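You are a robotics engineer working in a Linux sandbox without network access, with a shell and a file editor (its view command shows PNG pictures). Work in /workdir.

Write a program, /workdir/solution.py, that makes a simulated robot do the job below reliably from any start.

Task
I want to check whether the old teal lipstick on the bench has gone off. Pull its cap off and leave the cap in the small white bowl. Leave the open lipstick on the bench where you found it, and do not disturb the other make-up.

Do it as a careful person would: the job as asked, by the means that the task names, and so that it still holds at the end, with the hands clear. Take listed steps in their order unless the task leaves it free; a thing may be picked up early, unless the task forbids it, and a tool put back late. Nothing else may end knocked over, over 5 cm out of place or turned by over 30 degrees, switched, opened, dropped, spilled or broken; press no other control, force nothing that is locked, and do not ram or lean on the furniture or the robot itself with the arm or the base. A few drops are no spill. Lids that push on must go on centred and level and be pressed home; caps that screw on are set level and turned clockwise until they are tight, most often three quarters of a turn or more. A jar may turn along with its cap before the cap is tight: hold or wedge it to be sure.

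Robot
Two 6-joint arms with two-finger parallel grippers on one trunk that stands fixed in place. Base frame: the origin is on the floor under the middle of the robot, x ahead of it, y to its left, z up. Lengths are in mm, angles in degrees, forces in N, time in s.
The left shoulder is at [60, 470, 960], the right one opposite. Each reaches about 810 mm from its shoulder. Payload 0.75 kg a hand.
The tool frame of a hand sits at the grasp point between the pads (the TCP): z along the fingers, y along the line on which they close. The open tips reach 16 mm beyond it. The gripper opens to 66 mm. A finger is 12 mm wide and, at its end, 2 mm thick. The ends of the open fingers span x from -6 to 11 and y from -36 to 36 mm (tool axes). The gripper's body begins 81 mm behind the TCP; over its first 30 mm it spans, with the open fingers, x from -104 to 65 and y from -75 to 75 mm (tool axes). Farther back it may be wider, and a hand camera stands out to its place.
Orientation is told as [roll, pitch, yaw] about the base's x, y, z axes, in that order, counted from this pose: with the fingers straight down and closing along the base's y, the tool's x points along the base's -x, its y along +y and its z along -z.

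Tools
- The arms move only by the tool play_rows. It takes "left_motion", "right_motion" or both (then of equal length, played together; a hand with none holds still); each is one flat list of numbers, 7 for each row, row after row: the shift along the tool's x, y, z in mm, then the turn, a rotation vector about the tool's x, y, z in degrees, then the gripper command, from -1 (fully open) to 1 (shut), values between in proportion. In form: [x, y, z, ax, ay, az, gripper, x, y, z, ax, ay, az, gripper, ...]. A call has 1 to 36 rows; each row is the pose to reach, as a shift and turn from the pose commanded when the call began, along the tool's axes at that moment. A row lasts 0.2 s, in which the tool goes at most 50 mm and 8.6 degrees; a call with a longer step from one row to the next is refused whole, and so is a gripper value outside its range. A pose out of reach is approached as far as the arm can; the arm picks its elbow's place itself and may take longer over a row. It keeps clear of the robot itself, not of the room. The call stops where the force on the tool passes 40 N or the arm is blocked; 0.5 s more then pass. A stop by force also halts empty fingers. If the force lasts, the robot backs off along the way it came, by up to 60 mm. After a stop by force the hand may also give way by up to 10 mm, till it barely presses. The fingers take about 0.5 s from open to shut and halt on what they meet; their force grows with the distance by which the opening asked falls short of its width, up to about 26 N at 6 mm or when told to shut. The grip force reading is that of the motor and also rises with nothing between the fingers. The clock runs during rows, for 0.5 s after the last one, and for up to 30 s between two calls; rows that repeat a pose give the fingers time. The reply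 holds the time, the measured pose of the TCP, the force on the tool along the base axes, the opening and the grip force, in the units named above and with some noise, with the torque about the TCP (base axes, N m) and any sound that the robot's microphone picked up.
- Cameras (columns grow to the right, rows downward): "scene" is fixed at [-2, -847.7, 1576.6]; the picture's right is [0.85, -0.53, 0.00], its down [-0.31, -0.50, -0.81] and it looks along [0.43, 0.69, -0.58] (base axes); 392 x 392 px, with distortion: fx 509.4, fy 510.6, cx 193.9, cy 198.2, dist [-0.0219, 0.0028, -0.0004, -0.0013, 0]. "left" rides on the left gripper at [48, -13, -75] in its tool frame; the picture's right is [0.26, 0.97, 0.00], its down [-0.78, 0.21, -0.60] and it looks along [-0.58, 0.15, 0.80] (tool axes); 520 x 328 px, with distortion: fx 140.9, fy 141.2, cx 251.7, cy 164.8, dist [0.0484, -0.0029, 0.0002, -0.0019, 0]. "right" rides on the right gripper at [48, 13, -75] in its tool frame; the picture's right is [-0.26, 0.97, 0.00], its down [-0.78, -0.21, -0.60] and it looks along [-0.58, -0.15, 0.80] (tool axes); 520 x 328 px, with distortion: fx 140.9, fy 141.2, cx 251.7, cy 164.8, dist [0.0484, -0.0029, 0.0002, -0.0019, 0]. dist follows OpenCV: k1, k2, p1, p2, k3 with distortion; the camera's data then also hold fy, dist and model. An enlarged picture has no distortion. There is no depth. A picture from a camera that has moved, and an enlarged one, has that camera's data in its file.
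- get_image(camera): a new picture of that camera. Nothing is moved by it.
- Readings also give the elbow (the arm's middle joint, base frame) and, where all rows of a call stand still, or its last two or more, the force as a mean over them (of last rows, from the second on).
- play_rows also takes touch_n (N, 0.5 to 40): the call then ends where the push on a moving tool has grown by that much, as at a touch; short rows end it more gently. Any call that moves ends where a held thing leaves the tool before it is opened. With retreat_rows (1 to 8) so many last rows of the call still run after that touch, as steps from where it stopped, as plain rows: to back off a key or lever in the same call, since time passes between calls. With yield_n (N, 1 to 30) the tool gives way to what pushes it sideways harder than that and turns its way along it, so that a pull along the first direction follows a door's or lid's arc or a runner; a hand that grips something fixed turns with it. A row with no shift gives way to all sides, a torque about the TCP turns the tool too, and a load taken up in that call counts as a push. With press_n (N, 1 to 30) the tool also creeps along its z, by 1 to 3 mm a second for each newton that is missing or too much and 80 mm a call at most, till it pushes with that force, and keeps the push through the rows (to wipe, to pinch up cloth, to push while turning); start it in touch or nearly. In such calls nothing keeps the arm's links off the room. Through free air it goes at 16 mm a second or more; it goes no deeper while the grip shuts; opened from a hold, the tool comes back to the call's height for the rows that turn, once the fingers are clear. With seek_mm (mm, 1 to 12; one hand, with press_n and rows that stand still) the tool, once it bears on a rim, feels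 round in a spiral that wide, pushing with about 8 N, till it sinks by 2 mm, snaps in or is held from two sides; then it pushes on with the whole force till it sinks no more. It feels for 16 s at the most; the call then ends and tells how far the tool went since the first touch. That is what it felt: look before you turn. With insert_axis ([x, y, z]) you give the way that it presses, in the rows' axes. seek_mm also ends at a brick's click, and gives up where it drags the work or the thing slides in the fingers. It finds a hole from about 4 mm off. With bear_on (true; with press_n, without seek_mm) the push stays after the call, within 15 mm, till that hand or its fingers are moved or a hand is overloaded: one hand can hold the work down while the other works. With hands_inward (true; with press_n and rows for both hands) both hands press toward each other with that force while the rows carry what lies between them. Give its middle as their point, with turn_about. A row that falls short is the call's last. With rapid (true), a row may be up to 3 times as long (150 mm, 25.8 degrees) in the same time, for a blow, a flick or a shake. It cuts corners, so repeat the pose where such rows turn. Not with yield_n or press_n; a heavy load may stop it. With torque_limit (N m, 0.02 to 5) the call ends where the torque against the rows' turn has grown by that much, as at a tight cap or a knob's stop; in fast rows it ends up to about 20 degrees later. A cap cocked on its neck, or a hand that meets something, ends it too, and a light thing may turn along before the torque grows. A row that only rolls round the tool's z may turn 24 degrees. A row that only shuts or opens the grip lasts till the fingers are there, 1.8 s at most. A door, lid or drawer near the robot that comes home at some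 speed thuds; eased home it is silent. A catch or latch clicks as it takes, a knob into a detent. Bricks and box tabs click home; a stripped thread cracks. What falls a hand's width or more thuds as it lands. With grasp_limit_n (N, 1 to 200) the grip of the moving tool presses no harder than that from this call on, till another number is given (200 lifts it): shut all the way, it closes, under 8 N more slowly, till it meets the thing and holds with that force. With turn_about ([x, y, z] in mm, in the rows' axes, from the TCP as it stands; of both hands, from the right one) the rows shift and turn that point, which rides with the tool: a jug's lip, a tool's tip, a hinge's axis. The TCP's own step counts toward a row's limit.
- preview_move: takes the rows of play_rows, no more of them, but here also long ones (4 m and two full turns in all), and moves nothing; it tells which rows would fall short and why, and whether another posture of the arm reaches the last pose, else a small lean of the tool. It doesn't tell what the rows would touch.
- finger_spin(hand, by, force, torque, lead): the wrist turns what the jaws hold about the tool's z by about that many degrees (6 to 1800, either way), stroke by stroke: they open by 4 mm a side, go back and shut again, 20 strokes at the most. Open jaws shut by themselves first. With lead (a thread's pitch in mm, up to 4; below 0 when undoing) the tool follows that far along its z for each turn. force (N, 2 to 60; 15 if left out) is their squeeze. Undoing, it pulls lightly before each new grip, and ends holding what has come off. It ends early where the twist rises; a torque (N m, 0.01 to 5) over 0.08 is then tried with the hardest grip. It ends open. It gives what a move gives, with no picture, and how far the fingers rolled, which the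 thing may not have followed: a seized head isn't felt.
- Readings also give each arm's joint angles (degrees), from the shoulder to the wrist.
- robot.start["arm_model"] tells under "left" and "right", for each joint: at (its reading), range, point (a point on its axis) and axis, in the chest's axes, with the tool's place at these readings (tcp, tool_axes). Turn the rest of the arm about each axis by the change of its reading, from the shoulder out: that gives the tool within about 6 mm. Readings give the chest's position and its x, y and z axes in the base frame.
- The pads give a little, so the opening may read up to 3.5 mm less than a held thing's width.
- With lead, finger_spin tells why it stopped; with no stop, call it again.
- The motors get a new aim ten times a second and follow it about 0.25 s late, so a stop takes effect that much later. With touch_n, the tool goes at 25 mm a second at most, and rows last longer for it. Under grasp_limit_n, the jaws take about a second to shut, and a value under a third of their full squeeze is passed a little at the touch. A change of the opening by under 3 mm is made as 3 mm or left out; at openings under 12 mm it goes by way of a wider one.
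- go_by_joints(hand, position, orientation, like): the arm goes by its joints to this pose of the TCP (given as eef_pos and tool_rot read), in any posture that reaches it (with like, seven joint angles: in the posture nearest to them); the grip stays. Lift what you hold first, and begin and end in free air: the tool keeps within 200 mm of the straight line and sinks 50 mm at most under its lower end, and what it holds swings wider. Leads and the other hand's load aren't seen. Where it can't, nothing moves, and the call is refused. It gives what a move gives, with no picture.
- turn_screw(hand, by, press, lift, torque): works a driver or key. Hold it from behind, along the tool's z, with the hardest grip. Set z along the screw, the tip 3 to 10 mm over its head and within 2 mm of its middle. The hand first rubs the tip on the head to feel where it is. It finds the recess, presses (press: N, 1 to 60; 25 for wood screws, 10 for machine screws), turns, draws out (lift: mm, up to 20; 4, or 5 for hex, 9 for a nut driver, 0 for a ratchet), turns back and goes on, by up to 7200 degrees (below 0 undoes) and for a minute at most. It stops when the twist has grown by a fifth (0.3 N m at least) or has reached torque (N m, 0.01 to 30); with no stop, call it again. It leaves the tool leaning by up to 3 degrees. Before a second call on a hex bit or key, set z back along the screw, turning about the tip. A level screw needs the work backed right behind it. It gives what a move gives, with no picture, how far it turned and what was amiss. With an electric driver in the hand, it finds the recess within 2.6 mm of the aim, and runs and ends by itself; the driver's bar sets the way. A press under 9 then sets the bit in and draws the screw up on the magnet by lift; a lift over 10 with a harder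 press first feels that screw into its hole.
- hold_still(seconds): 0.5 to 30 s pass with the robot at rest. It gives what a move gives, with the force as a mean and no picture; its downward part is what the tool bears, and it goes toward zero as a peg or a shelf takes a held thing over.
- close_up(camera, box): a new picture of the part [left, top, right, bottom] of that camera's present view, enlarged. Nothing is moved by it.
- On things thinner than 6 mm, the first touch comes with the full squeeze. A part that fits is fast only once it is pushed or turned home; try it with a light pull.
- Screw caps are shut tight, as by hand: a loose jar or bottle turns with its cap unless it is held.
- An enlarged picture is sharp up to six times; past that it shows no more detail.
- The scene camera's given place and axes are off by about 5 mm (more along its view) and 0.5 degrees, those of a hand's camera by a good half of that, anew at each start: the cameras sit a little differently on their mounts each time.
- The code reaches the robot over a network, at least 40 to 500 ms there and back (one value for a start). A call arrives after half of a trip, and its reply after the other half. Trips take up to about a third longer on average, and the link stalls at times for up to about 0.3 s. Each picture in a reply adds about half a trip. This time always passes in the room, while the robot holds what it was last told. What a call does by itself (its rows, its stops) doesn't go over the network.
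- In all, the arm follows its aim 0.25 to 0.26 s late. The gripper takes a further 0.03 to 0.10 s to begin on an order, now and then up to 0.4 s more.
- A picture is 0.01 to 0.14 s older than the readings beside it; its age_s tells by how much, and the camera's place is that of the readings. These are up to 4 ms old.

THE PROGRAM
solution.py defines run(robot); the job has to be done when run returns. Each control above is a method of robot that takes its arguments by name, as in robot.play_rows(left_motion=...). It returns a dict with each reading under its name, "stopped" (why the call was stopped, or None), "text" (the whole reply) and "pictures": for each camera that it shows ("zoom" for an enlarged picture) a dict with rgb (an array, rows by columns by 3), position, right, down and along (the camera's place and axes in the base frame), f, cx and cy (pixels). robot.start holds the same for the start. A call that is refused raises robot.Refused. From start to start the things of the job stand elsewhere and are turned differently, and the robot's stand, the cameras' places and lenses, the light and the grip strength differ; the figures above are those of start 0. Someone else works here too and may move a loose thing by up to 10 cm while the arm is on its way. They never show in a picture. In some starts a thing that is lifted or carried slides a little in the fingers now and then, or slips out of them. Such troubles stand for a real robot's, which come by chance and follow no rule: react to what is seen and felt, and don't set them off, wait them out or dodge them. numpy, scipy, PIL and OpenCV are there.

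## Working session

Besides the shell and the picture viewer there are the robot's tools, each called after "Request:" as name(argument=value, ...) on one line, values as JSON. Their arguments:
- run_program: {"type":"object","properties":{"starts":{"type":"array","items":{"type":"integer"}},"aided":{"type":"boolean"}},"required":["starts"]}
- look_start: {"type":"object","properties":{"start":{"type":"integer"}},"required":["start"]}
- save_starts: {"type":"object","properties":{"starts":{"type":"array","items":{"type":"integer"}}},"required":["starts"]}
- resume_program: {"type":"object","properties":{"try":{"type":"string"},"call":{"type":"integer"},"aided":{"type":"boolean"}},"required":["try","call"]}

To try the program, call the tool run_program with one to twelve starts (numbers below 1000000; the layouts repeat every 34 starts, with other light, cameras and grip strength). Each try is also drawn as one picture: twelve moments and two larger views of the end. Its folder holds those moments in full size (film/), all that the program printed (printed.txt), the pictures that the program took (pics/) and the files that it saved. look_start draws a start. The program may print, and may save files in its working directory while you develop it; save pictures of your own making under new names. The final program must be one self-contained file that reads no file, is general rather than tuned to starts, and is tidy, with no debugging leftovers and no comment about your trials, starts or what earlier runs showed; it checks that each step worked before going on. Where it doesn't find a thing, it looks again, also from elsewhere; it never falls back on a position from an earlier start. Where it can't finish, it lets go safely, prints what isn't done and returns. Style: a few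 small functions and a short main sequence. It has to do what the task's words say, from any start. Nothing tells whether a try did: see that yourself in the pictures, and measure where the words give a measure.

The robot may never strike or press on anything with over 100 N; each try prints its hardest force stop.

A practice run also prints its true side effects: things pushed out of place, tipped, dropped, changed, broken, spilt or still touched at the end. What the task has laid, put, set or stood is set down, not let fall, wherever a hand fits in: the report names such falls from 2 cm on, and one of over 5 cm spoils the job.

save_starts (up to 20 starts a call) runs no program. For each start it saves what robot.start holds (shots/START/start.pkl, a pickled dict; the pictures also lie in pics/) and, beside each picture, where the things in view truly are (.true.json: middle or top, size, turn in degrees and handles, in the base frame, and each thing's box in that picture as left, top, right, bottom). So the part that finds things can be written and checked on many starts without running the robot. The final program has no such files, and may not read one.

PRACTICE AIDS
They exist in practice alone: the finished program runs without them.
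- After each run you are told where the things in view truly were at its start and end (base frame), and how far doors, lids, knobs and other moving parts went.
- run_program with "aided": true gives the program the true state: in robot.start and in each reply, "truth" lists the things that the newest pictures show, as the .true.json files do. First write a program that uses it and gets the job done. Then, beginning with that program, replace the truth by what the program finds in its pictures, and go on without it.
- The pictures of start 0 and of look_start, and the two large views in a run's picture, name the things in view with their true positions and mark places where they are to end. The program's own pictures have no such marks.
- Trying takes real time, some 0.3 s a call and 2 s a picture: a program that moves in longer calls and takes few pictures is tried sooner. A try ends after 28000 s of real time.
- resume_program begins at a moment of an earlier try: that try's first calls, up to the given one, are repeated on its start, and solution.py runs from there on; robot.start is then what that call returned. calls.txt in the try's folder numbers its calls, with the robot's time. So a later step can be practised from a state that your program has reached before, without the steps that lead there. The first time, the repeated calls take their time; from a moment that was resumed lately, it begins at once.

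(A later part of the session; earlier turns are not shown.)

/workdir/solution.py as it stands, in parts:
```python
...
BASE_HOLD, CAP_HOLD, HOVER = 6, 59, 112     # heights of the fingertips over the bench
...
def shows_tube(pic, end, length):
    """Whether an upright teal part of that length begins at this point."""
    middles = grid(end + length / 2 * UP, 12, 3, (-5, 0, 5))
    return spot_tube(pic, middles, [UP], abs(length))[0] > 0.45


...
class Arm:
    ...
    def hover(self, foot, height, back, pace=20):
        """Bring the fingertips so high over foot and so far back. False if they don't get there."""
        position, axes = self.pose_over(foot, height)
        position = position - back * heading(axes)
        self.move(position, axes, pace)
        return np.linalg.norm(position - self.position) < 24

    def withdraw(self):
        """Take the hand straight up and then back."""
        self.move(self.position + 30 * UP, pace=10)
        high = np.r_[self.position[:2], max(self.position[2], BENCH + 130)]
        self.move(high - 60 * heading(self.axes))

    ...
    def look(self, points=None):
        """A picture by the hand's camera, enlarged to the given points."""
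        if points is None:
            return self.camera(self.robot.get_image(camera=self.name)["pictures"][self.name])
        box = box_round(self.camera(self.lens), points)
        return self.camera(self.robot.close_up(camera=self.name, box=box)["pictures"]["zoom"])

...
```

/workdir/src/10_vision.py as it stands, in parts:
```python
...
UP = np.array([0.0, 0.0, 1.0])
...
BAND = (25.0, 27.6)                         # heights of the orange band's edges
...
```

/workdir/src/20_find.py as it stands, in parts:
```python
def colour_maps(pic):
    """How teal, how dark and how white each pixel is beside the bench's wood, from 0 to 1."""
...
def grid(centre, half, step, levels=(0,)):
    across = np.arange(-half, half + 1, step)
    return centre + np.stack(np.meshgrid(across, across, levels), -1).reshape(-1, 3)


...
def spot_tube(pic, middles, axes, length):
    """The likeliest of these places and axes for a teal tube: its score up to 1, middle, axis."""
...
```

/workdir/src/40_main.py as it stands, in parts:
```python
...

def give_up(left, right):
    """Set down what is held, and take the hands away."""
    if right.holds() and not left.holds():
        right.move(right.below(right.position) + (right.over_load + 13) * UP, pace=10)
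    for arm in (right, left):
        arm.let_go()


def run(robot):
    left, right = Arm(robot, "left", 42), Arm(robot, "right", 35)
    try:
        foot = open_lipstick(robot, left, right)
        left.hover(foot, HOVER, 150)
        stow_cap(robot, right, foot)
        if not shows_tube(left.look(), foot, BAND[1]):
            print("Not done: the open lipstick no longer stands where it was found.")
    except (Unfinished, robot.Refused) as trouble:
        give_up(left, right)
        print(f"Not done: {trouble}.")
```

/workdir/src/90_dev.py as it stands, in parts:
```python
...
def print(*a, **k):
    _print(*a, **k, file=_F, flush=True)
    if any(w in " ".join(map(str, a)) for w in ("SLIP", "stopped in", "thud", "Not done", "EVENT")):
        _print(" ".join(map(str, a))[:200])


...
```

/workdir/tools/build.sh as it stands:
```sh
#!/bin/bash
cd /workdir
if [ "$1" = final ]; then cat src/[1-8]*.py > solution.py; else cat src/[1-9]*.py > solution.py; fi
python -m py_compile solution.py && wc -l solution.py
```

View /workdir/view/ends.png

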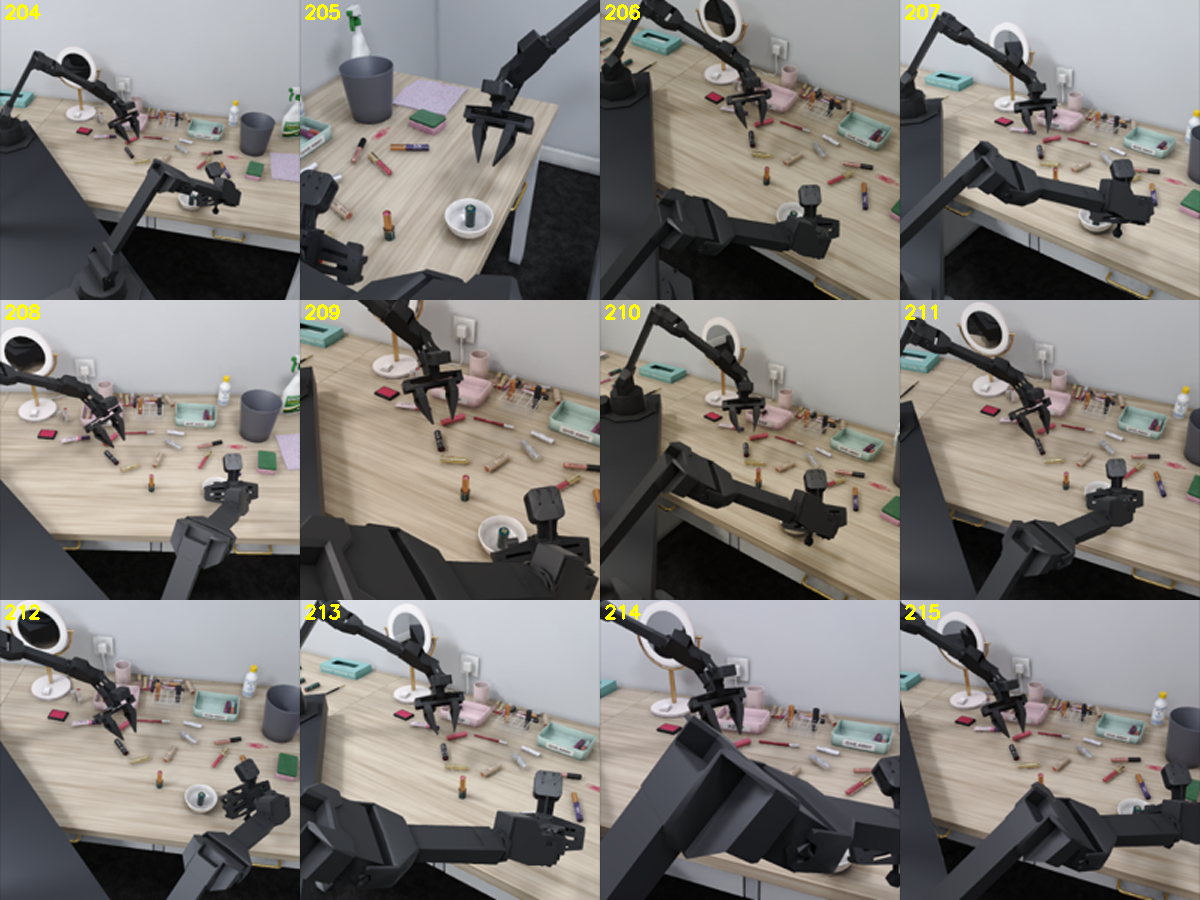

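Request:
run_program(starts=[216,217,218,219,220,221,222,223,224,225,226])

```text
start 216: the program ran to its end; ended at 67 s after 52 calls; force stops 0; side effects: none; picture: runs/023_start216/film.png
truly, at the start (base frame, mm): lipstick middle [530.0, -7.0, 749.0], turned -45.0 degrees; small bowl middle [612.0, -71.0, 756.0], turned 76.0 degrees; lipstick middle [523.0, 129.0, 744.0], turned -111.0 degrees; lipstick middle [523.0, 184.0, 745.0], turned -7.0 degrees; lipstick cap middle [530.0, -7.0, 787.0], turned -45.0 degrees; lipstick cap middle [527.0, 221.0, 745.0], turned -7.0 degrees; lipstick cap middle [558.0, 115.0, 744.0], turned -111.0 degrees; left bench drawer middle [334.0, 217.0, 631.0], slid to 0.0 (shut 0.0, open 320.0); lipstick middle [568.0, 289.0, 745.0], turned -78.0 degrees; lip cream tube middle [481.0, 399.0, 745.0], turned -123.0 degrees; lip cream tube cap middle [525.0, 370.0, 745.0], turned -123.0 degrees; lipstick middle [624.0, 69.0, 745.0], turned -64.0 degrees; lipstick cap middle [605.0, 296.0, 745.0], turned -78.0 degrees; lipstick cap middle [658.0, 86.0, 745.0], turned -64.0 degrees
truly, at the end (base frame, mm): lipstick middle [530.0, -8.0, 749.0], turned -45.0 degrees; small bowl middle [612.0, -71.0, 756.0], turned 76.0 degrees; lipstick middle [523.0, 129.0, 744.0], turned -111.0 degrees; lipstick middle [523.0, 184.0, 745.0], turned -7.0 degrees; lipstick cap middle [612.0, -75.0, 765.0], turned -49.0 degrees; lipstick cap middle [558.0, 115.0, 744.0], turned -111.0 degrees; lipstick cap middle [527.0, 221.0, 745.0], turned -7.0 degrees; party pink lipstick tip middle [530.0, -8.0, 791.0], slid to -0.0 (shut 0.0, open 15.0); party pink lipstick sleeve middle [530.0, -8.0, 784.0], turned to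 -0.0 degrees (shut 0.0, open 300.0); lipstick middle [624.0, 69.0, 745.0], turned -64.0 degrees; lipstick middle [568.0, 289.0, 745.0], turned -78.0 degrees; lipstick cap middle [658.0, 86.0, 745.0], turned -64.0 degrees; lipstick cap middle [605.0, 296.0, 745.0], turned -78.0 degrees; lip gloss middle [757.0, -45.0, 743.0], turned -72.0 degrees; lip liner middle [700.0, 254.0, 740.0], turned -131.0 degrees; liquid lipstick middle [814.0, -145.0, 743.0], turned -21.0 degrees
truly, parts that move: left bench drawer slides from 0 (shut) to 320 (open) mm: 0 at the start, 0 to 0 on the way, 0 at the end; party pink lipstick sleeve turns from 0 (shut) to 300 (open) degrees: -0 at the start, -0 to -0 on the way, -0 at the end; party pink lipstick tip slides from 0 (shut) to 15 (open) mm: -0 at the start, -0 to -0 on the way, -0 at the end

start 217: the program ran to its end; ended at 62 s after 54 calls; force stops 0; side effects: none; picture: runs/023_start217/film.png
truly, at the start (base frame, mm): lipstick middle [530.0, -7.0, 749.0], turned -45.0 degrees; small bowl middle [501.0, -128.0, 756.0], turned -117.0 degrees; lipstick cap middle [530.0, -7.0, 787.0], turned -45.0 degrees; lipstick middle [523.0, 129.0, 744.0], turned -111.0 degrees; lipstick middle [523.0, 184.0, 745.0], turned -7.0 degrees; lipstick cap middle [527.0, 221.0, 745.0], turned -7.0 degrees; lipstick cap middle [558.0, 115.0, 744.0], turned -111.0 degrees; left bench drawer middle [334.0, 217.0, 631.0], slid to 0.0 (shut 0.0, open 320.0)
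truly, at the end (base frame, mm): lipstick middle [531.0, -6.0, 749.0], turned -45.0 degrees; small bowl middle [501.0, -128.0, 756.0], turned -117.0 degrees; lipstick middle [523.0, 129.0, 744.0], turned -111.0 degrees; lipstick middle [523.0, 184.0, 745.0], turned -7.0 degrees; lipstick cap middle [499.0, -129.0, 765.0], turned -38.0 degrees; lipstick cap middle [558.0, 115.0, 744.0], turned -111.0 degrees; party pink lipstick sleeve middle [531.0, -6.0, 784.0], turned to 0.0 degrees (shut 0.0, open 300.0); lipstick middle [624.0, 69.0, 745.0], turned -64.0 degrees; lipstick middle [568.0, 289.0, 745.0], turned -78.0 degrees; lipstick cap middle [658.0, 86.0, 745.0], turned -64.0 degrees; lipstick cap middle [605.0, 296.0, 745.0], turned -78.0 degrees; lip liner middle [700.0, 254.0, 740.0], turned -131.0 degrees; lip cream tube cap middle [525.0, 370.0, 745.0], turned -123.0 degrees; lipstick middle [747.0, 122.0, 745.0], turned -173.0 degrees; lipstick cap middle [751.0, 85.0, 745.0], turned -173.0 degrees; left bench drawer middle [334.0, 217.0, 631.0], slid to 0.0 (shut 0.0, open 320.0)
truly, parts that move: left bench drawer slides from 0 (shut) to 320 (open) mm: 0 at the start, 0 to 0 on the way, 0 at the end; party pink lipstick sleeve turns from 0 (shut) to 300 (open) degrees: 0 at the start, 0 to 0 on the way, 0 at the end

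start 218: the program ran to its end; ended at 65 s after 56 calls; force stops 0; side effects: none; picture: runs/023_start218/film.png
truly, at the start (base frame, mm): lipstick middle [495.0, 28.0, 749.0], turned -45.0 degrees; small bowl middle [532.0, -102.0, 756.0], turned -118.0 degrees; lipstick middle [487.0, 219.0, 745.0], turned -7.0 degrees; lipstick middle [487.0, 164.0, 744.0], turned -111.0 degrees; lipstick cap middle [492.0, 257.0, 745.0], turned -7.0 degrees; lipstick cap middle [495.0, 28.0, 787.0], turned -45.0 degrees; lipstick cap middle [523.0, 150.0, 744.0], turned -111.0 degrees; lipstick middle [532.0, 324.0, 745.0], turned -78.0 degrees; lip cream tube cap middle [490.0, 406.0, 745.0], turned -123.0 degrees; lip cream tube middle [445.0, 435.0, 745.0], turned -123.0 degrees; lipstick cap middle [569.0, 332.0, 745.0], turned -78.0 degrees; lipstick middle [589.0, 104.0, 745.0], turned -64.0 degrees; lipstick cap middle [622.0, 121.0, 745.0], turned -64.0 degrees; left bench drawer middle [299.0, 253.0, 631.0], slid to 0.0 (shut 0.0, open 320.0); lip liner middle [665.0, 289.0, 740.0], turned -131.0 degrees
truly, at the end (base frame, mm): lipstick middle [494.0, 27.0, 749.0], turned -45.0 degrees; small bowl middle [532.0, -102.0, 756.0], turned -118.0 degrees; lipstick middle [487.0, 164.0, 744.0], turned -111.0 degrees; lipstick middle [487.0, 219.0, 745.0], turned -7.0 degrees; lipstick cap middle [531.0, -105.0, 765.0], turned -45.0 degrees; lipstick cap middle [523.0, 150.0, 744.0], turned -111.0 degrees; lipstick cap middle [492.0, 257.0, 745.0], turned -7.0 degrees; party pink lipstick sleeve middle [494.0, 27.0, 784.0], turned to 0.0 degrees (shut 0.0, open 300.0); lipstick middle [589.0, 104.0, 745.0], turned -64.0 degrees; lipstick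 middle [532.0, 324.0, 745.0], turned -78.0 degrees; lipstick cap middle [622.0, 121.0, 745.0], turned -64.0 degrees; lipstick cap middle [569.0, 332.0, 745.0], turned -78.0 degrees; lip liner middle [665.0, 289.0, 740.0], turned -131.0 degrees; lip cream tube cap middle [490.0, 406.0, 745.0], turned -123.0 degrees; lipstick middle [711.0, 157.0, 745.0], turned -173.0 degrees; lip liner cap middle [704.0, 255.0, 741.0], turned -131.0 degrees
truly, parts that move: left bench drawer slides from 0 (shut) to 320 (open) mm: 0 at the start, 0 to 0 on the way, 0 at the end; party pink lipstick sleeve turns from 0 (shut) to 300 (open) degrees: 0 at the start, 0 to 0 on the way, 0 at the end

start 219: the program ran to its end; ended at 62 s after 49 calls; force stops 0; side effects: none; picture: runs/023_start219/film.png
truly, at the start (base frame, mm): lipstick middle [566.0, 28.0, 749.0], turned -45.0 degrees; small bowl middle [671.0, -62.0, 756.0], turned -53.0 degrees; lipstick cap middle [566.0, 28.0, 787.0], turned -45.0 degrees; lipstick middle [558.0, 164.0, 744.0], turned -111.0 degrees; lipstick middle [558.0, 219.0, 745.0], turned -7.0 degrees; lipstick cap middle [562.0, 257.0, 745.0], turned -7.0 degrees; lipstick cap middle [593.0, 150.0, 744.0], turned -111.0 degrees; left bench drawer middle [369.0, 253.0, 631.0], slid to 0.0 (shut 0.0, open 320.0)
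truly, at the end (base frame, mm): lipstick middle [565.0, 29.0, 749.0], turned -45.0 degrees; small bowl middle [671.0, -61.0, 756.0], turned -53.0 degrees; lipstick middle [558.0, 164.0, 744.0], turned -111.0 degrees; lipstick middle [558.0, 219.0, 745.0], turned -7.0 degrees; lipstick cap middle [668.0, -65.0, 765.0], turned -71.0 degrees; lipstick cap middle [593.0, 150.0, 744.0], turned -111.0 degrees; lipstick cap middle [562.0, 257.0, 745.0], turned -7.0 degrees; party pink lipstick tip middle [565.0, 29.0, 791.0], slid to -0.0 (shut 0.0, open 15.0); party pink lipstick sleeve middle [565.0, 29.0, 784.0], turned to -0.0 degrees (shut 0.0, open 300.0); lipstick middle [659.0, 104.0, 745.0], turned -64.0 degrees; lipstick middle [603.0, 324.0, 745.0], turned -78.0 degrees; lipstick cap middle [693.0, 121.0, 745.0], turned -64.0 degrees; lipstick cap middle [640.0, 332.0, 745.0], turned -78.0 degrees; lip gloss middle [793.0, -10.0, 743.0], turned -72.0 degrees; lip liner middle [736.0, 289.0, 740.0], turned -131.0 degrees; lip cream tube cap middle [561.0, 406.0, 745.0], turned -123.0 degrees
truly, parts that move: left bench drawer slides from 0 (shut) to 320 (open) mm: 0 at the start, 0 to 0 on the way, 0 at the end; party pink lipstick sleeve turns from 0 (shut) to 300 (open) degrees: -0 at the start, -0 to -0 on the way, -0 at the end; party pink lipstick tip slides from 0 (shut) to 15 (open) mm: -0 at the start, -0 to -0 on the way, -0 at the end

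start 220: the program ran to its end; ended at 73 s after 57 calls; force stops 0; side effects: none; picture: runs/023_start220/film.png
truly, at the start (base frame, mm): lipstick middle [495.0, -42.0, 749.0], turned -45.0 degrees; small bowl middle [626.0, -176.0, 756.0], turned -119.0 degrees; lipstick cap middle [495.0, -42.0, 787.0], turned -45.0 degrees; lipstick middle [487.0, 93.0, 744.0], turned -111.0 degrees; lipstick middle [487.0, 149.0, 745.0], turned -7.0 degrees; lipstick middle [589.0, 34.0, 745.0], turned -64.0 degrees; lip gloss middle [722.0, -81.0, 743.0], turned -72.0 degrees; lipstick cap middle [492.0, 186.0, 745.0], turned -7.0 degrees; lipstick cap middle [523.0, 80.0, 744.0], turned -111.0 degrees; liquid lipstick middle [779.0, -181.0, 743.0], turned -21.0 degrees; lipstick cap middle [622.0, 50.0, 745.0], turned -64.0 degrees; liquid lipstick cap middle [787.0, -159.0, 743.0], turned -21.0 degrees; lip gloss cap middle [744.0, -74.0, 743.0], turned -72.0 degrees
truly, at the end (base frame, mm): lipstick middle [497.0, -41.0, 749.0], turned -45.0 degrees; small bowl middle [626.0, -176.0, 756.0], turned -119.0 degrees; lipstick middle [487.0, 93.0, 744.0], turned -111.0 degrees; lipstick cap middle [629.0, -183.0, 765.0], turned -32.0 degrees; lipstick middle [487.0, 149.0, 745.0], turned -7.0 degrees; lipstick cap middle [523.0, 80.0, 744.0], turned -111.0 degrees; lipstick cap middle [492.0, 186.0, 745.0], turned -7.0 degrees; party pink lipstick tip middle [497.0, -41.0, 791.0], slid to -0.0 (shut 0.0, open 15.0); party pink lipstick sleeve middle [497.0, -41.0, 784.0], turned to 0.0 degrees (shut 0.0, open 300.0); lipstick middle [589.0, 34.0, 745.0], turned -64.0 degrees; lipstick middle [532.0, 253.0, 745.0], turned -78.0 degrees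; lipstick cap middle [622.0, 50.0, 745.0], turned -64.0 degrees; lipstick cap middle [569.0, 261.0, 745.0], turned -78.0 degrees; liquid lipstick middle [779.0, -181.0, 743.0], turned -21.0 degrees; lip liner middle [665.0, 219.0, 740.0], turned -131.0 degrees; lip gloss middle [722.0, -81.0, 743.0], turned -72.0 degrees
truly, parts that move: party pink lipstick sleeve turns from 0 (shut) to 300 (open) degrees: 0 at the start, 0 to 0 on the way, 0 at the end; party pink lipstick tip slides from 0 (shut) to 15 (open) mm: -0 at the start, -0 to -0 on the way, -0 at the end

start 221: the program ran to its end; ended at 62 s after 53 calls; force stops 0; side effects: none; picture: runs/023_start221/film.png
truly, at the start (base frame, mm): lipstick middle [495.0, -42.0, 749.0], turned -45.0 degrees; small bowl middle [620.0, -244.0, 756.0], turned 114.0 degrees; lipstick cap middle [495.0, -42.0, 787.0], turned -45.0 degrees; lipstick middle [487.0, 93.0, 744.0], turned -111.0 degrees; lipstick middle [487.0, 149.0, 745.0], turned -7.0 degrees; lipstick cap middle [492.0, 186.0, 745.0], turned -7.0 degrees; lipstick cap middle [523.0, 80.0, 744.0], turned -111.0 degrees
truly, at the end (base frame, mm): lipstick middle [494.0, -42.0, 749.0], turned -45.0 degrees; small bowl middle [620.0, -244.0, 756.0], turned 114.0 degrees; lipstick middle [487.0, 93.0, 744.0], turned -111.0 degrees; lipstick middle [487.0, 149.0, 745.0], turned -7.0 degrees; lipstick cap middle [622.0, -247.0, 765.0], turned -46.0 degrees; lipstick cap middle [523.0, 80.0, 744.0], turned -111.0 degrees; lipstick cap middle [492.0, 186.0, 745.0], turned -7.0 degrees; party pink lipstick tip middle [494.0, -41.0, 791.0], slid to -0.0 (shut 0.0, open 15.0); party pink lipstick sleeve middle [494.0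, -42.0, 784.0], turned to 0.0 degrees (shut 0.0, open 300.0); lipstick middle [589.0, 34.0, 745.0], turned -64.0 degrees; lipstick middle [532.0, 253.0, 745.0], turned -78.0 degrees; lipstick cap middle [622.0, 50.0, 745.0], turned -64.0 degrees; lipstick cap middle [569.0, 261.0, 745.0], turned -78.0 degrees; lip liner middle [665.0, 219.0, 740.0], turned -131.0 degrees; liquid lipstick middle [779.0, -180.0, 743.0], turned -21.0 degrees; lip cream tube cap middle [490.0, 335.0, 745.0], turned -123.0 degrees
truly, parts that move: party pink lipstick sleeve turns from 0 (shut) to 300 (open) degrees: 0 at the start, 0 to 0 on the way, 0 at the end; right bench drawer slides from 0 (shut) to 320 (open) mm: 0 at the start, 0 to 0 on the way, 0 at the end; party pink lipstick tip slides from 0 (shut) to 15 (open) mm: -0 at the start, -0 to -0 on the way, -0 at the end

start 222: the program ran to its end; ended at 76 s after 57 calls; force stops 0; side effects: none; picture: runs/023_start222/film.png
truly, at the start (base frame, mm): lipstick middle [495.0, 28.0, 749.0], turned -45.0 degrees; small bowl middle [566.0, -127.0, 756.0], turned -110.0 degrees; lipstick cap middle [495.0, 28.0, 787.0], turned -45.0 degrees; lipstick middle [487.0, 219.0, 745.0], turned -7.0 degrees; lipstick middle [487.0, 164.0, 744.0], turned -111.0 degrees; lipstick cap middle [492.0, 257.0, 745.0], turned -7.0 degrees; lipstick cap middle [523.0, 150.0, 744.0], turned -111.0 degrees; lipstick middle [532.0, 324.0, 745.0], turned -78.0 degrees; lipstick middle [589.0, 104.0, 745.0], turned -64.0 degrees; lip cream tube middle [445.0, 435.0, 745.0], turned -123.0 degrees; lipstick cap middle [569.0, 332.0, 745.0], turned -78.0 degrees; lipstick cap middle [622.0, 121.0, 745.0], turned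 -64.0 degrees; left bench drawer middle [299.0, 253.0, 631.0], slid to 0.0 (shut 0.0, open 320.0); lip liner middle [665.0, 289.0, 740.0], turned -131.0 degrees; lip gloss middle [722.0, -10.0, 743.0], turned -72.0 degrees
truly, at the end (base frame, mm): lipstick middle [495.0, 27.0, 749.0], turned -46.0 degrees; small bowl middle [566.0, -127.0, 756.0], turned -110.0 degrees; lipstick middle [487.0, 164.0, 744.0], turned -111.0 degrees; lipstick cap middle [569.0, -127.0, 765.0], turned -46.0 degrees; lipstick middle [487.0, 219.0, 745.0], turned -7.0 degrees; lipstick cap middle [523.0, 150.0, 744.0], turned -111.0 degrees; lipstick cap middle [492.0, 257.0, 745.0], turned -7.0 degrees; party pink lipstick sleeve middle [495.0, 27.0, 784.0], turned to 0.0 degrees (shut 0.0, open 300.0); lipstick middle [589.0, 104.0, 745.0], turned -64.0 degrees; lipstick middle [532.0, 324.0, 745.0], turned -78.0 degrees; lipstick cap middle [622.0, 121.0, 745.0], turned -64.0 degrees; lipstick cap middle [569.0, 332.0, 745.0], turned -78.0 degrees; lip liner middle [665.0, 289.0, 740.0], turned -131.0 degrees; lip cream tube cap middle [490.0, 406.0, 745.0], turned -123.0 degrees; liquid lipstick middle [779.0, -110.0, 743.0], turned -21.0 degrees; lipstick middle [711.0, 157.0, 745.0], turned -173.0 degrees
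truly, parts that move: left bench drawer slides from 0 (shut) to 320 (open) mm: 0 at the start, 0 to 0 on the way, 0 at the end; party pink lipstick sleeve turns from 0 (shut) to 300 (open) degrees: 0 at the start, 0 to 0 on the way, 0 at the end; right bench drawer slides from 0 (shut) to 320 (open) mm: 0 at the start, 0 to 0 on the way, 0 at the end

start 223: the program ran to its end; ended at 65 s after 54 calls; force stops 0; side effects: none; picture: runs/023_start223/film.png
truly, at the start (base frame, mm): lipstick middle [530.0, -7.0, 749.0], turned -45.0 degrees; small bowl middle [502.0, -143.0, 756.0], turned -85.0 degrees; lipstick cap middle [530.0, -7.0, 787.0], turned -45.0 degrees; lipstick middle [523.0, 129.0, 744.0], turned -111.0 degrees; lipstick middle [523.0, 184.0, 745.0], turned -7.0 degrees; lipstick cap middle [527.0, 221.0, 745.0], turned -7.0 degrees; lipstick cap middle [558.0, 115.0, 744.0], turned -111.0 degrees; lipstick middle [568.0, 289.0, 745.0], turned -78.0 degrees; lipstick middle [624.0, 69.0, 745.0], turned -64.0 degrees; left bench drawer middle [334.0, 217.0, 631.0], slid to 0.0 (shut 0.0, open 320.0); lip cream tube middle [481.0, 399.0, 745.0], turned -123.0 degrees; lip cream tube cap middle [525.0, 370.0, 745.0], turned -123.0 degrees; lipstick cap middle [605.0, 296.0, 745.0], turned -78.0 degrees; lipstick cap middle [658.0, 86.0, 745.0], turned -64.0 degrees
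truly, at the end (base frame, mm): lipstick middle [529.0, -7.0, 749.0], turned -47.0 degrees; small bowl middle [502.0, -143.0, 756.0], turned -85.0 degrees; lipstick cap middle [502.0, -147.0, 765.0], turned -40.0 degrees; lipstick middle [523.0, 129.0, 744.0], turned -111.0 degrees; lipstick middle [523.0, 184.0, 745.0], turned -7.0 degrees; lipstick cap middle [558.0, 115.0, 744.0], turned -111.0 degrees; lipstick cap middle [527.0, 221.0, 745.0], turned -7.0 degrees; party pink lipstick sleeve middle [529.0, -7.0, 784.0], turned to 0.0 degrees (shut 0.0, open 300.0); lipstick middle [624.0, 69.0, 745.0], turned -64.0 degrees; lipstick middle [568.0, 289.0, 745.0], turned -78.0 degrees; lipstick cap middle [658.0, 86.0, 745.0], turned -64.0 degrees; lipstick cap middle [605.0, 296.0, 745.0], turned -78.0 degrees; lip liner middle [700.0, 254.0, 740.0], turned -131.0 degrees; lip cream tube cap middle [525.0, 370.0, 745.0], turned -123.0 degrees; lipstick middle [747.0, 122.0, 745.0], turned -173.0 degrees; lip liner cap middle [740.0, 220.0, 741.0], turned -131.0 degrees
truly, parts that move: left bench drawer slides from 0 (shut) to 320 (open) mm: 0 at the start, 0 to 0 on the way, 0 at the end; party pink lipstick sleeve turns from 0 (shut) to 300 (open) degrees: 0 at the start, 0 to 0 on the way, 0 at the end

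start 224: the program ran to its end; ended at 64 s after 46 calls; force stops 0; side effects: none; picture: runs/023_start224/film.png
truly, at the start (base frame, mm): lipstick middle [530.0, -7.0, 749.0], turned -45.0 degrees; small bowl middle [544.0, -170.0, 756.0], turned 51.0 degrees; lipstick cap middle [530.0, -7.0, 787.0], turned -45.0 degrees; lipstick middle [523.0, 184.0, 745.0], turned -7.0 degrees; lipstick middle [523.0, 129.0, 744.0], turned -111.0 degrees; lipstick cap middle [527.0, 221.0, 745.0], turned -7.0 degrees; lipstick cap middle [558.0, 115.0, 744.0], turned -111.0 degrees; lipstick middle [568.0, 289.0, 745.0], turned -78.0 degrees; lip cream tube middle [481.0, 399.0, 745.0], turned -123.0 degrees; lip cream tube cap middle [525.0, 370.0, 745.0], turned -123.0 degrees
truly, at the end (base frame, mm): lipstick middle [532.0, -7.0, 749.0], turned -45.0 degrees; small bowl middle [544.0, -170.0, 756.0], turned 51.0 degrees; lipstick cap middle [543.0, -172.0, 765.0], turned -44.0 degrees; lipstick middle [523.0, 129.0, 744.0], turned -111.0 degrees; lipstick middle [523.0, 184.0, 745.0], turned -7.0 degrees; lipstick cap middle [558.0, 115.0, 744.0], turned -111.0 degrees; lipstick cap middle [527.0, 221.0, 745.0], turned -7.0 degrees; party pink lipstick sleeve middle [532.0, -7.0, 784.0], turned to 0.0 degrees (shut 0.0, open 300.0); lipstick middle [624.0, 69.0, 745.0], turned -64.0 degrees; lipstick middle [568.0, 289.0, 745.0], turned -78.0 degrees; lipstick cap middle [658.0, 86.0, 745.0], turned -64.0 degrees; lipstick cap middle [605.0, 296.0, 745.0], turned -78.0 degrees; lip liner middle [700.0, 254.0, 740.0], turned -131.0 degrees; lip cream tube cap middle [525.0, 370.0, 745.0], turned -123.0 degrees; lipstick middle [747.0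, 122.0, 745.0], turned -173.0 degrees; lip liner cap middle [740.0, 220.0, 741.0], turned -131.0 degrees
truly, parts that move: party pink lipstick sleeve turns from 0 (shut) to 300 (open) degrees: 0 at the start, 0 to 0 on the way, 0 at the end

start 225: the program ran to its end; ended at 67 s after 52 calls; force stops 0; side effects: none; picture: runs/023_start225/film.png
truly, at the start (base frame, mm): lipstick middle [530.0, -7.0, 749.0], turned -45.0 degrees; small bowl middle [579.0, -237.0, 756.0], turned -9.0 degrees; lipstick cap middle [530.0, -7.0, 787.0], turned -45.0 degrees; lipstick middle [523.0, 129.0, 744.0], turned -111.0 degrees; lipstick middle [522.0, 184.0, 745.0], turned -7.0 degrees; lipstick cap middle [527.0, 222.0, 745.0], turned -7.0 degrees; lipstick cap middle [558.0, 115.0, 744.0], turned -111.0 degrees; left bench drawer middle [334.0, 217.0, 631.0], slid to 0.0 (shut 0.0, open 320.0); lipstick middle [568.0, 289.0, 745.0], turned -78.0 degrees; lipstick middle [624.0, 69.0, 745.0], turned -64.0 degrees; lip cream tube middle [481.0, 400.0, 745.0], turned -123.0 degrees; lipstick cap middle [604.0, 297.0, 745.0], turned -78.0 degrees; lipstick cap middle [658.0, 86.0, 745.0], turned -64.0 degrees
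truly, at the end (base frame, mm): lipstick middle [529.0, -8.0, 749.0], turned -45.0 degrees; small bowl middle [579.0, -237.0, 756.0], turned -9.0 degrees; lipstick cap middle [578.0, -241.0, 765.0], turned -44.0 degrees; lipstick middle [523.0, 129.0, 744.0], turned -111.0 degrees; lipstick middle [522.0, 184.0, 745.0], turned -7.0 degrees; lipstick cap middle [558.0, 115.0, 744.0], turned -111.0 degrees; lipstick cap middle [527.0, 222.0, 745.0], turned -7.0 degrees; party pink lipstick sleeve middle [529.0, -8.0, 784.0], turned to 0.1 degrees (shut 0.0, open 300.0); lipstick middle [624.0, 69.0, 745.0], turned -64.0 degrees; lipstick middle [568.0, 289.0, 745.0], turned -78.0 degrees; lipstick cap middle [658.0, 86.0, 745.0], turned -64.0 degrees; lipstick cap middle [604.0, 297.0, 745.0], turned -78.0 degrees; lip liner middle [700.0, 254.0, 740.0], turned -131.0 degrees; lip cream tube cap middle [525.0, 371.0, 745.0], turned -123.0 degrees; lipstick middle [747.0, 122.0, 745.0], turned -173.0 degrees; lip liner cap middle [739.0, 220.0, 741.0], turned -131.0 degrees
truly, parts that move: left bench drawer slides from 0 (shut) to 320 (open) mm: 0 at the start, 0 to 0 on the way, 0 at the end; party pink lipstick sleeve turns from 0 (shut) to 300 (open) degrees: 0.1 at the start, 0.1 to 0.1 on the way, 0.1 at the end; right bench drawer slides from 0 (shut) to 320 (open) mm: 0 at the start, 0 to 0 on the way, 0 at the end
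Not done: the open lipstick no longer stands where it was found.

start 226: the program ran to its end; ended at 71 s after 49 calls; force stops 0; side effects: none; picture: runs/023_start226/film.png
truly, at the start (base frame, mm): lipstick middle [566.0, 29.0, 749.0], turned -45.0 degrees; small bowl middle [680.0, -126.0, 756.0], turned 56.0 degrees; lipstick cap middle [566.0, 29.0, 787.0], turned -45.0 degrees; lipstick middle [558.0, 164.0, 744.0], turned -111.0 degrees; lipstick middle [558.0, 220.0, 745.0], turned -7.0 degrees; lipstick cap middle [562.0, 257.0, 745.0], turned -7.0 degrees
truly, at the end (base frame, mm): lipstick middle [566.0, 28.0, 749.0], turned -47.0 degrees; small bowl middle [680.0, -126.0, 756.0], turned 56.0 degrees; lipstick cap middle [677.0, -130.0, 765.0], turned -61.0 degrees; lipstick middle [558.0, 164.0, 744.0], turned -111.0 degrees; lipstick middle [558.0, 220.0, 745.0], turned -7.0 degrees; lipstick cap middle [593.0, 151.0, 744.0], turned -111.0 degrees; lipstick cap middle [562.0, 257.0, 745.0], turned -7.0 degrees; party pink lipstick sleeve middle [566.0, 28.0, 784.0], turned to -0.0 degrees (shut 0.0, open 300.0); lipstick middle [659.0, 105.0, 745.0], turned -64.0 degrees; lipstick middle [603.0, 324.0, 745.0], turned -78.0 degrees; lipstick cap middle [693.0, 121.0, 745.0], turned -64.0 degrees; lipstick cap middle [640.0, 332.0, 745.0], turned -78.0 degrees; lip liner middle [735.0, 290.0, 740.0], turned -131.0 degrees; lip cream tube cap middle [561.0, 406.0, 745.0], turned -123.0 degrees; liquid lipstick middle [850.0, -110.0, 743.0], turned -21.0 degrees; lipstick middle [782.0, 158.0, 745.0], turned -173.0 degrees
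truly, parts that move: party pink lipstick sleeve turns from 0 (shut) to 300 (open) degrees: -0 at the start, -0 to -0 on the way, -0 at the end
```

```bash
cd /workdir && ls runs/023_start225/pics | tail -6; cat > tools/endcheck.py <<'EOF'
import sys, glob, json, numpy as np, cv2
exec(open('src/10_vision.py').read() + open('src/20_find.py').read())
tiles=[]
for d in sys.argv[1:]:
    f = sorted(glob.glob(d + '/pics/*left.png'))[-1]
    rgb = cv2.imread(f)[..., ::-1].copy()
    teal, dark, _ = colour_maps({'rgb': rgb})
    box = (slice(0, 130), slice(190, 350))
    row = [rgb[box][..., ::-1]] + [np.dstack([m[box] * 255] * 3).astype(np.uint8) for m in (teal, dark)]
    tiles.append(cv2.resize(np.hstack([r[::-1, ::-1] for r in row]), None, fx=2, fy=2, interpolation=cv2.INTER_NEAREST))
cv2.imwrite('view/a.png', np.vstack(tiles))
EOF
python tools/endcheck.py runs/023_start225 runs/023_start224
```

```text
061_right.json
061_right.png
062_right.json
062_right.png
064_left.json
064_left.png
```

View /workdir/view/a.png

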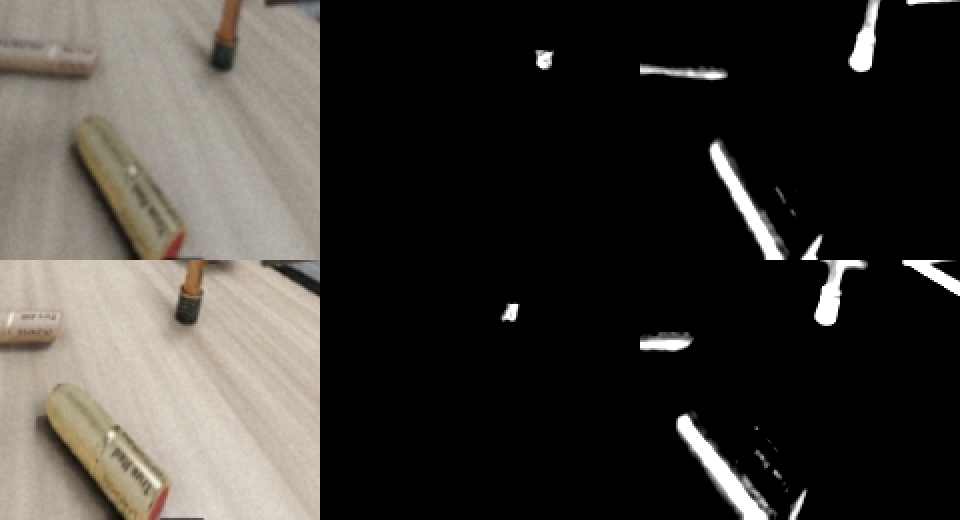

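```bash
cd /workdir && cat > tools/endscore.py <<'EOF'
import sys, glob, json, re, numpy as np, cv2
exec(open('src/10_vision.py').read() + open('src/20_find.py').read())
np.set_printoptions(precision=0, suppress=True)
for d in sorted(glob.glob('runs/02[23]_start*')):
    out = []
    for f in sorted(glob.glob(d + '/pics/*left.png'))[-2:]:
        j = json.load(open(f[:-3] + 'json'))
        pic = {k: np.array(v) if isinstance(v, list) else v for k, v in j.items()}
        pic['rgb'] = cv2.imread(f)[..., ::-1].copy()
        s, m, _ = spot_tube(pic, grid(np.array([530, 0, 749.]), 80, 3, (-10, -5, 0, 5, 10)), [UP], BAND[1])
        out.append(f'{s:.2f} {m}')
    print(d[-3:], *out, end=' | ' if int(d[-1]) % 2 else '\n')
print()
EOF
python tools/endscore.py; grep -h -A0 "tube28" runs/020_start*/log.txt runs/021_start*/log.txt | awk '{print $NF}' | sort | tr '\n' ' '
```

```text
204 0.73 [525. -11. 739.] 0.69 [519. -14. 739.]
205 0.80 [585.   7. 744.] 0.83 [597. -20. 739.] | 206 0.70 [534. -14. 739.] 0.69 [537. -32. 739.]
207 0.74 [537. -17. 739.] 0.65 [543. -29. 739.] | 208 0.77 [561.  22. 739.] 0.66 [564.  19. 739.]
209 0.62 [486.  43. 749.] 0.58 [486.  22. 739.] | 210 0.66 [513.  10. 739.] 0.73 [528. -14. 739.]
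211 0.78 [558.  22. 739.] 0.75 [564.   4. 739.] | 212 0.74 [531.  -5. 739.] 0.72 [528.  -2. 739.]
213 0.77 [558.  31. 739.] 0.76 [558.  28. 739.] | 214 0.77 [570.   1. 739.] 0.67 [582. -35. 739.]
215 0.69 [483. -35. 739.] 0.64 [480. -44. 739.] | 216 0.76 [522.  -5. 739.] 0.74 [519. -14. 739.]
217 0.84 [531. -14. 739.] 0.84 [531. -26. 739.] | 218 0.64 [495.  22. 739.] 0.65 [498.  -2. 739.]
219 0.79 [570.  19. 739.] 0.66 [567.  -2. 739.] | 220 0.67 [498. -41. 739.] 0.61 [504. -53. 739.]
221 0.73 [498. -38. 744.] 0.73 [495. -38. 739.] | 222 0.62 [492.  28. 744.] 0.53 [486.   7. 739.]
223 0.65 [519.  -2. 739.] 0.61 [513.  -2. 749.] | 224 0.73 [540. -23. 739.] 0.65 [549. -41. 739.]
225 0.68 [522.  10. 739.] 0.57 [504.  28. 739.] | 226 0.63 [552.  28. 739.] 0.52 [549.   7. 739.]

-- -- -- -- -- -- -- -- -- -- -- -- -- -- -- 0.52 0.53 0.54 0.60 0.61 0.61 0.62 0.65 0.65 0.65 0.65 0.67 0.71 0.71 0.73 0.77 
```

```bash
cd /workdir && python - <<'EOF'
def sub(path, old, new):
    s = open(path).read()
    assert s.count(old) == 1, (path, old, s.count(old))
    open(path, 'w').write(s.replace(old, new))
sub('src/40_main.py', '''def give_up(left, right):''', '''def still_stands(arm, foot):
    """Look at the open lipstick from close by, and take the hand away again."""
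    arm.hover(foot, HOVER, 65)
    pic = arm.look()
    arm.withdraw()
    return shows_tube(pic, foot, BAND[1])


def give_up(left, right):''')
sub('src/40_main.py', '''        if not shows_tube(left.look(), foot, BAND[1]):
            print("Not done: the open lipstick no longer stands where it was found.")''',
'''        if not still_stands(left, foot):
            print("Not done: the open lipstick is not seen standing where it was found.")''')
EOF
tools/build.sh final && cp solution.py tools/final_v2.py && md5sum solution.py && tail -32 solution.py
```

```text
634 solution.py
eefea57a0e3f7638a8bbe8fd47f0a3af  solution.py
        else:
            fetch_cap(robot, arm, foot)
    raise Unfinished("the cap could not be put in the bowl")


def still_stands(arm, foot):
    """Look at the open lipstick from close by, and take the hand away again."""
    arm.hover(foot, HOVER, 65)
    pic = arm.look()
    arm.withdraw()
    return shows_tube(pic, foot, BAND[1])


def give_up(left, right):
    """Set down what is held, and take the hands away."""
    if right.holds() and not left.holds():
        right.move(right.below(right.position) + (right.over_load + 13) * UP, pace=10)
    for arm in (right, left):
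        arm.let_go()


def run(robot):
    left, right = Arm(robot, "left", 42), Arm(robot, "right", 35)
    try:
        foot = open_lipstick(robot, left, right)
        left.hover(foot, HOVER, 150)
        stow_cap(robot, right, foot)
        if not still_stands(left, foot):
            print("Not done: the open lipstick is not seen standing where it was found.")
    except (Unfinished, robot.Refused) as trouble:
        give_up(left, right)
        print(f"Not done: {trouble}.")
```

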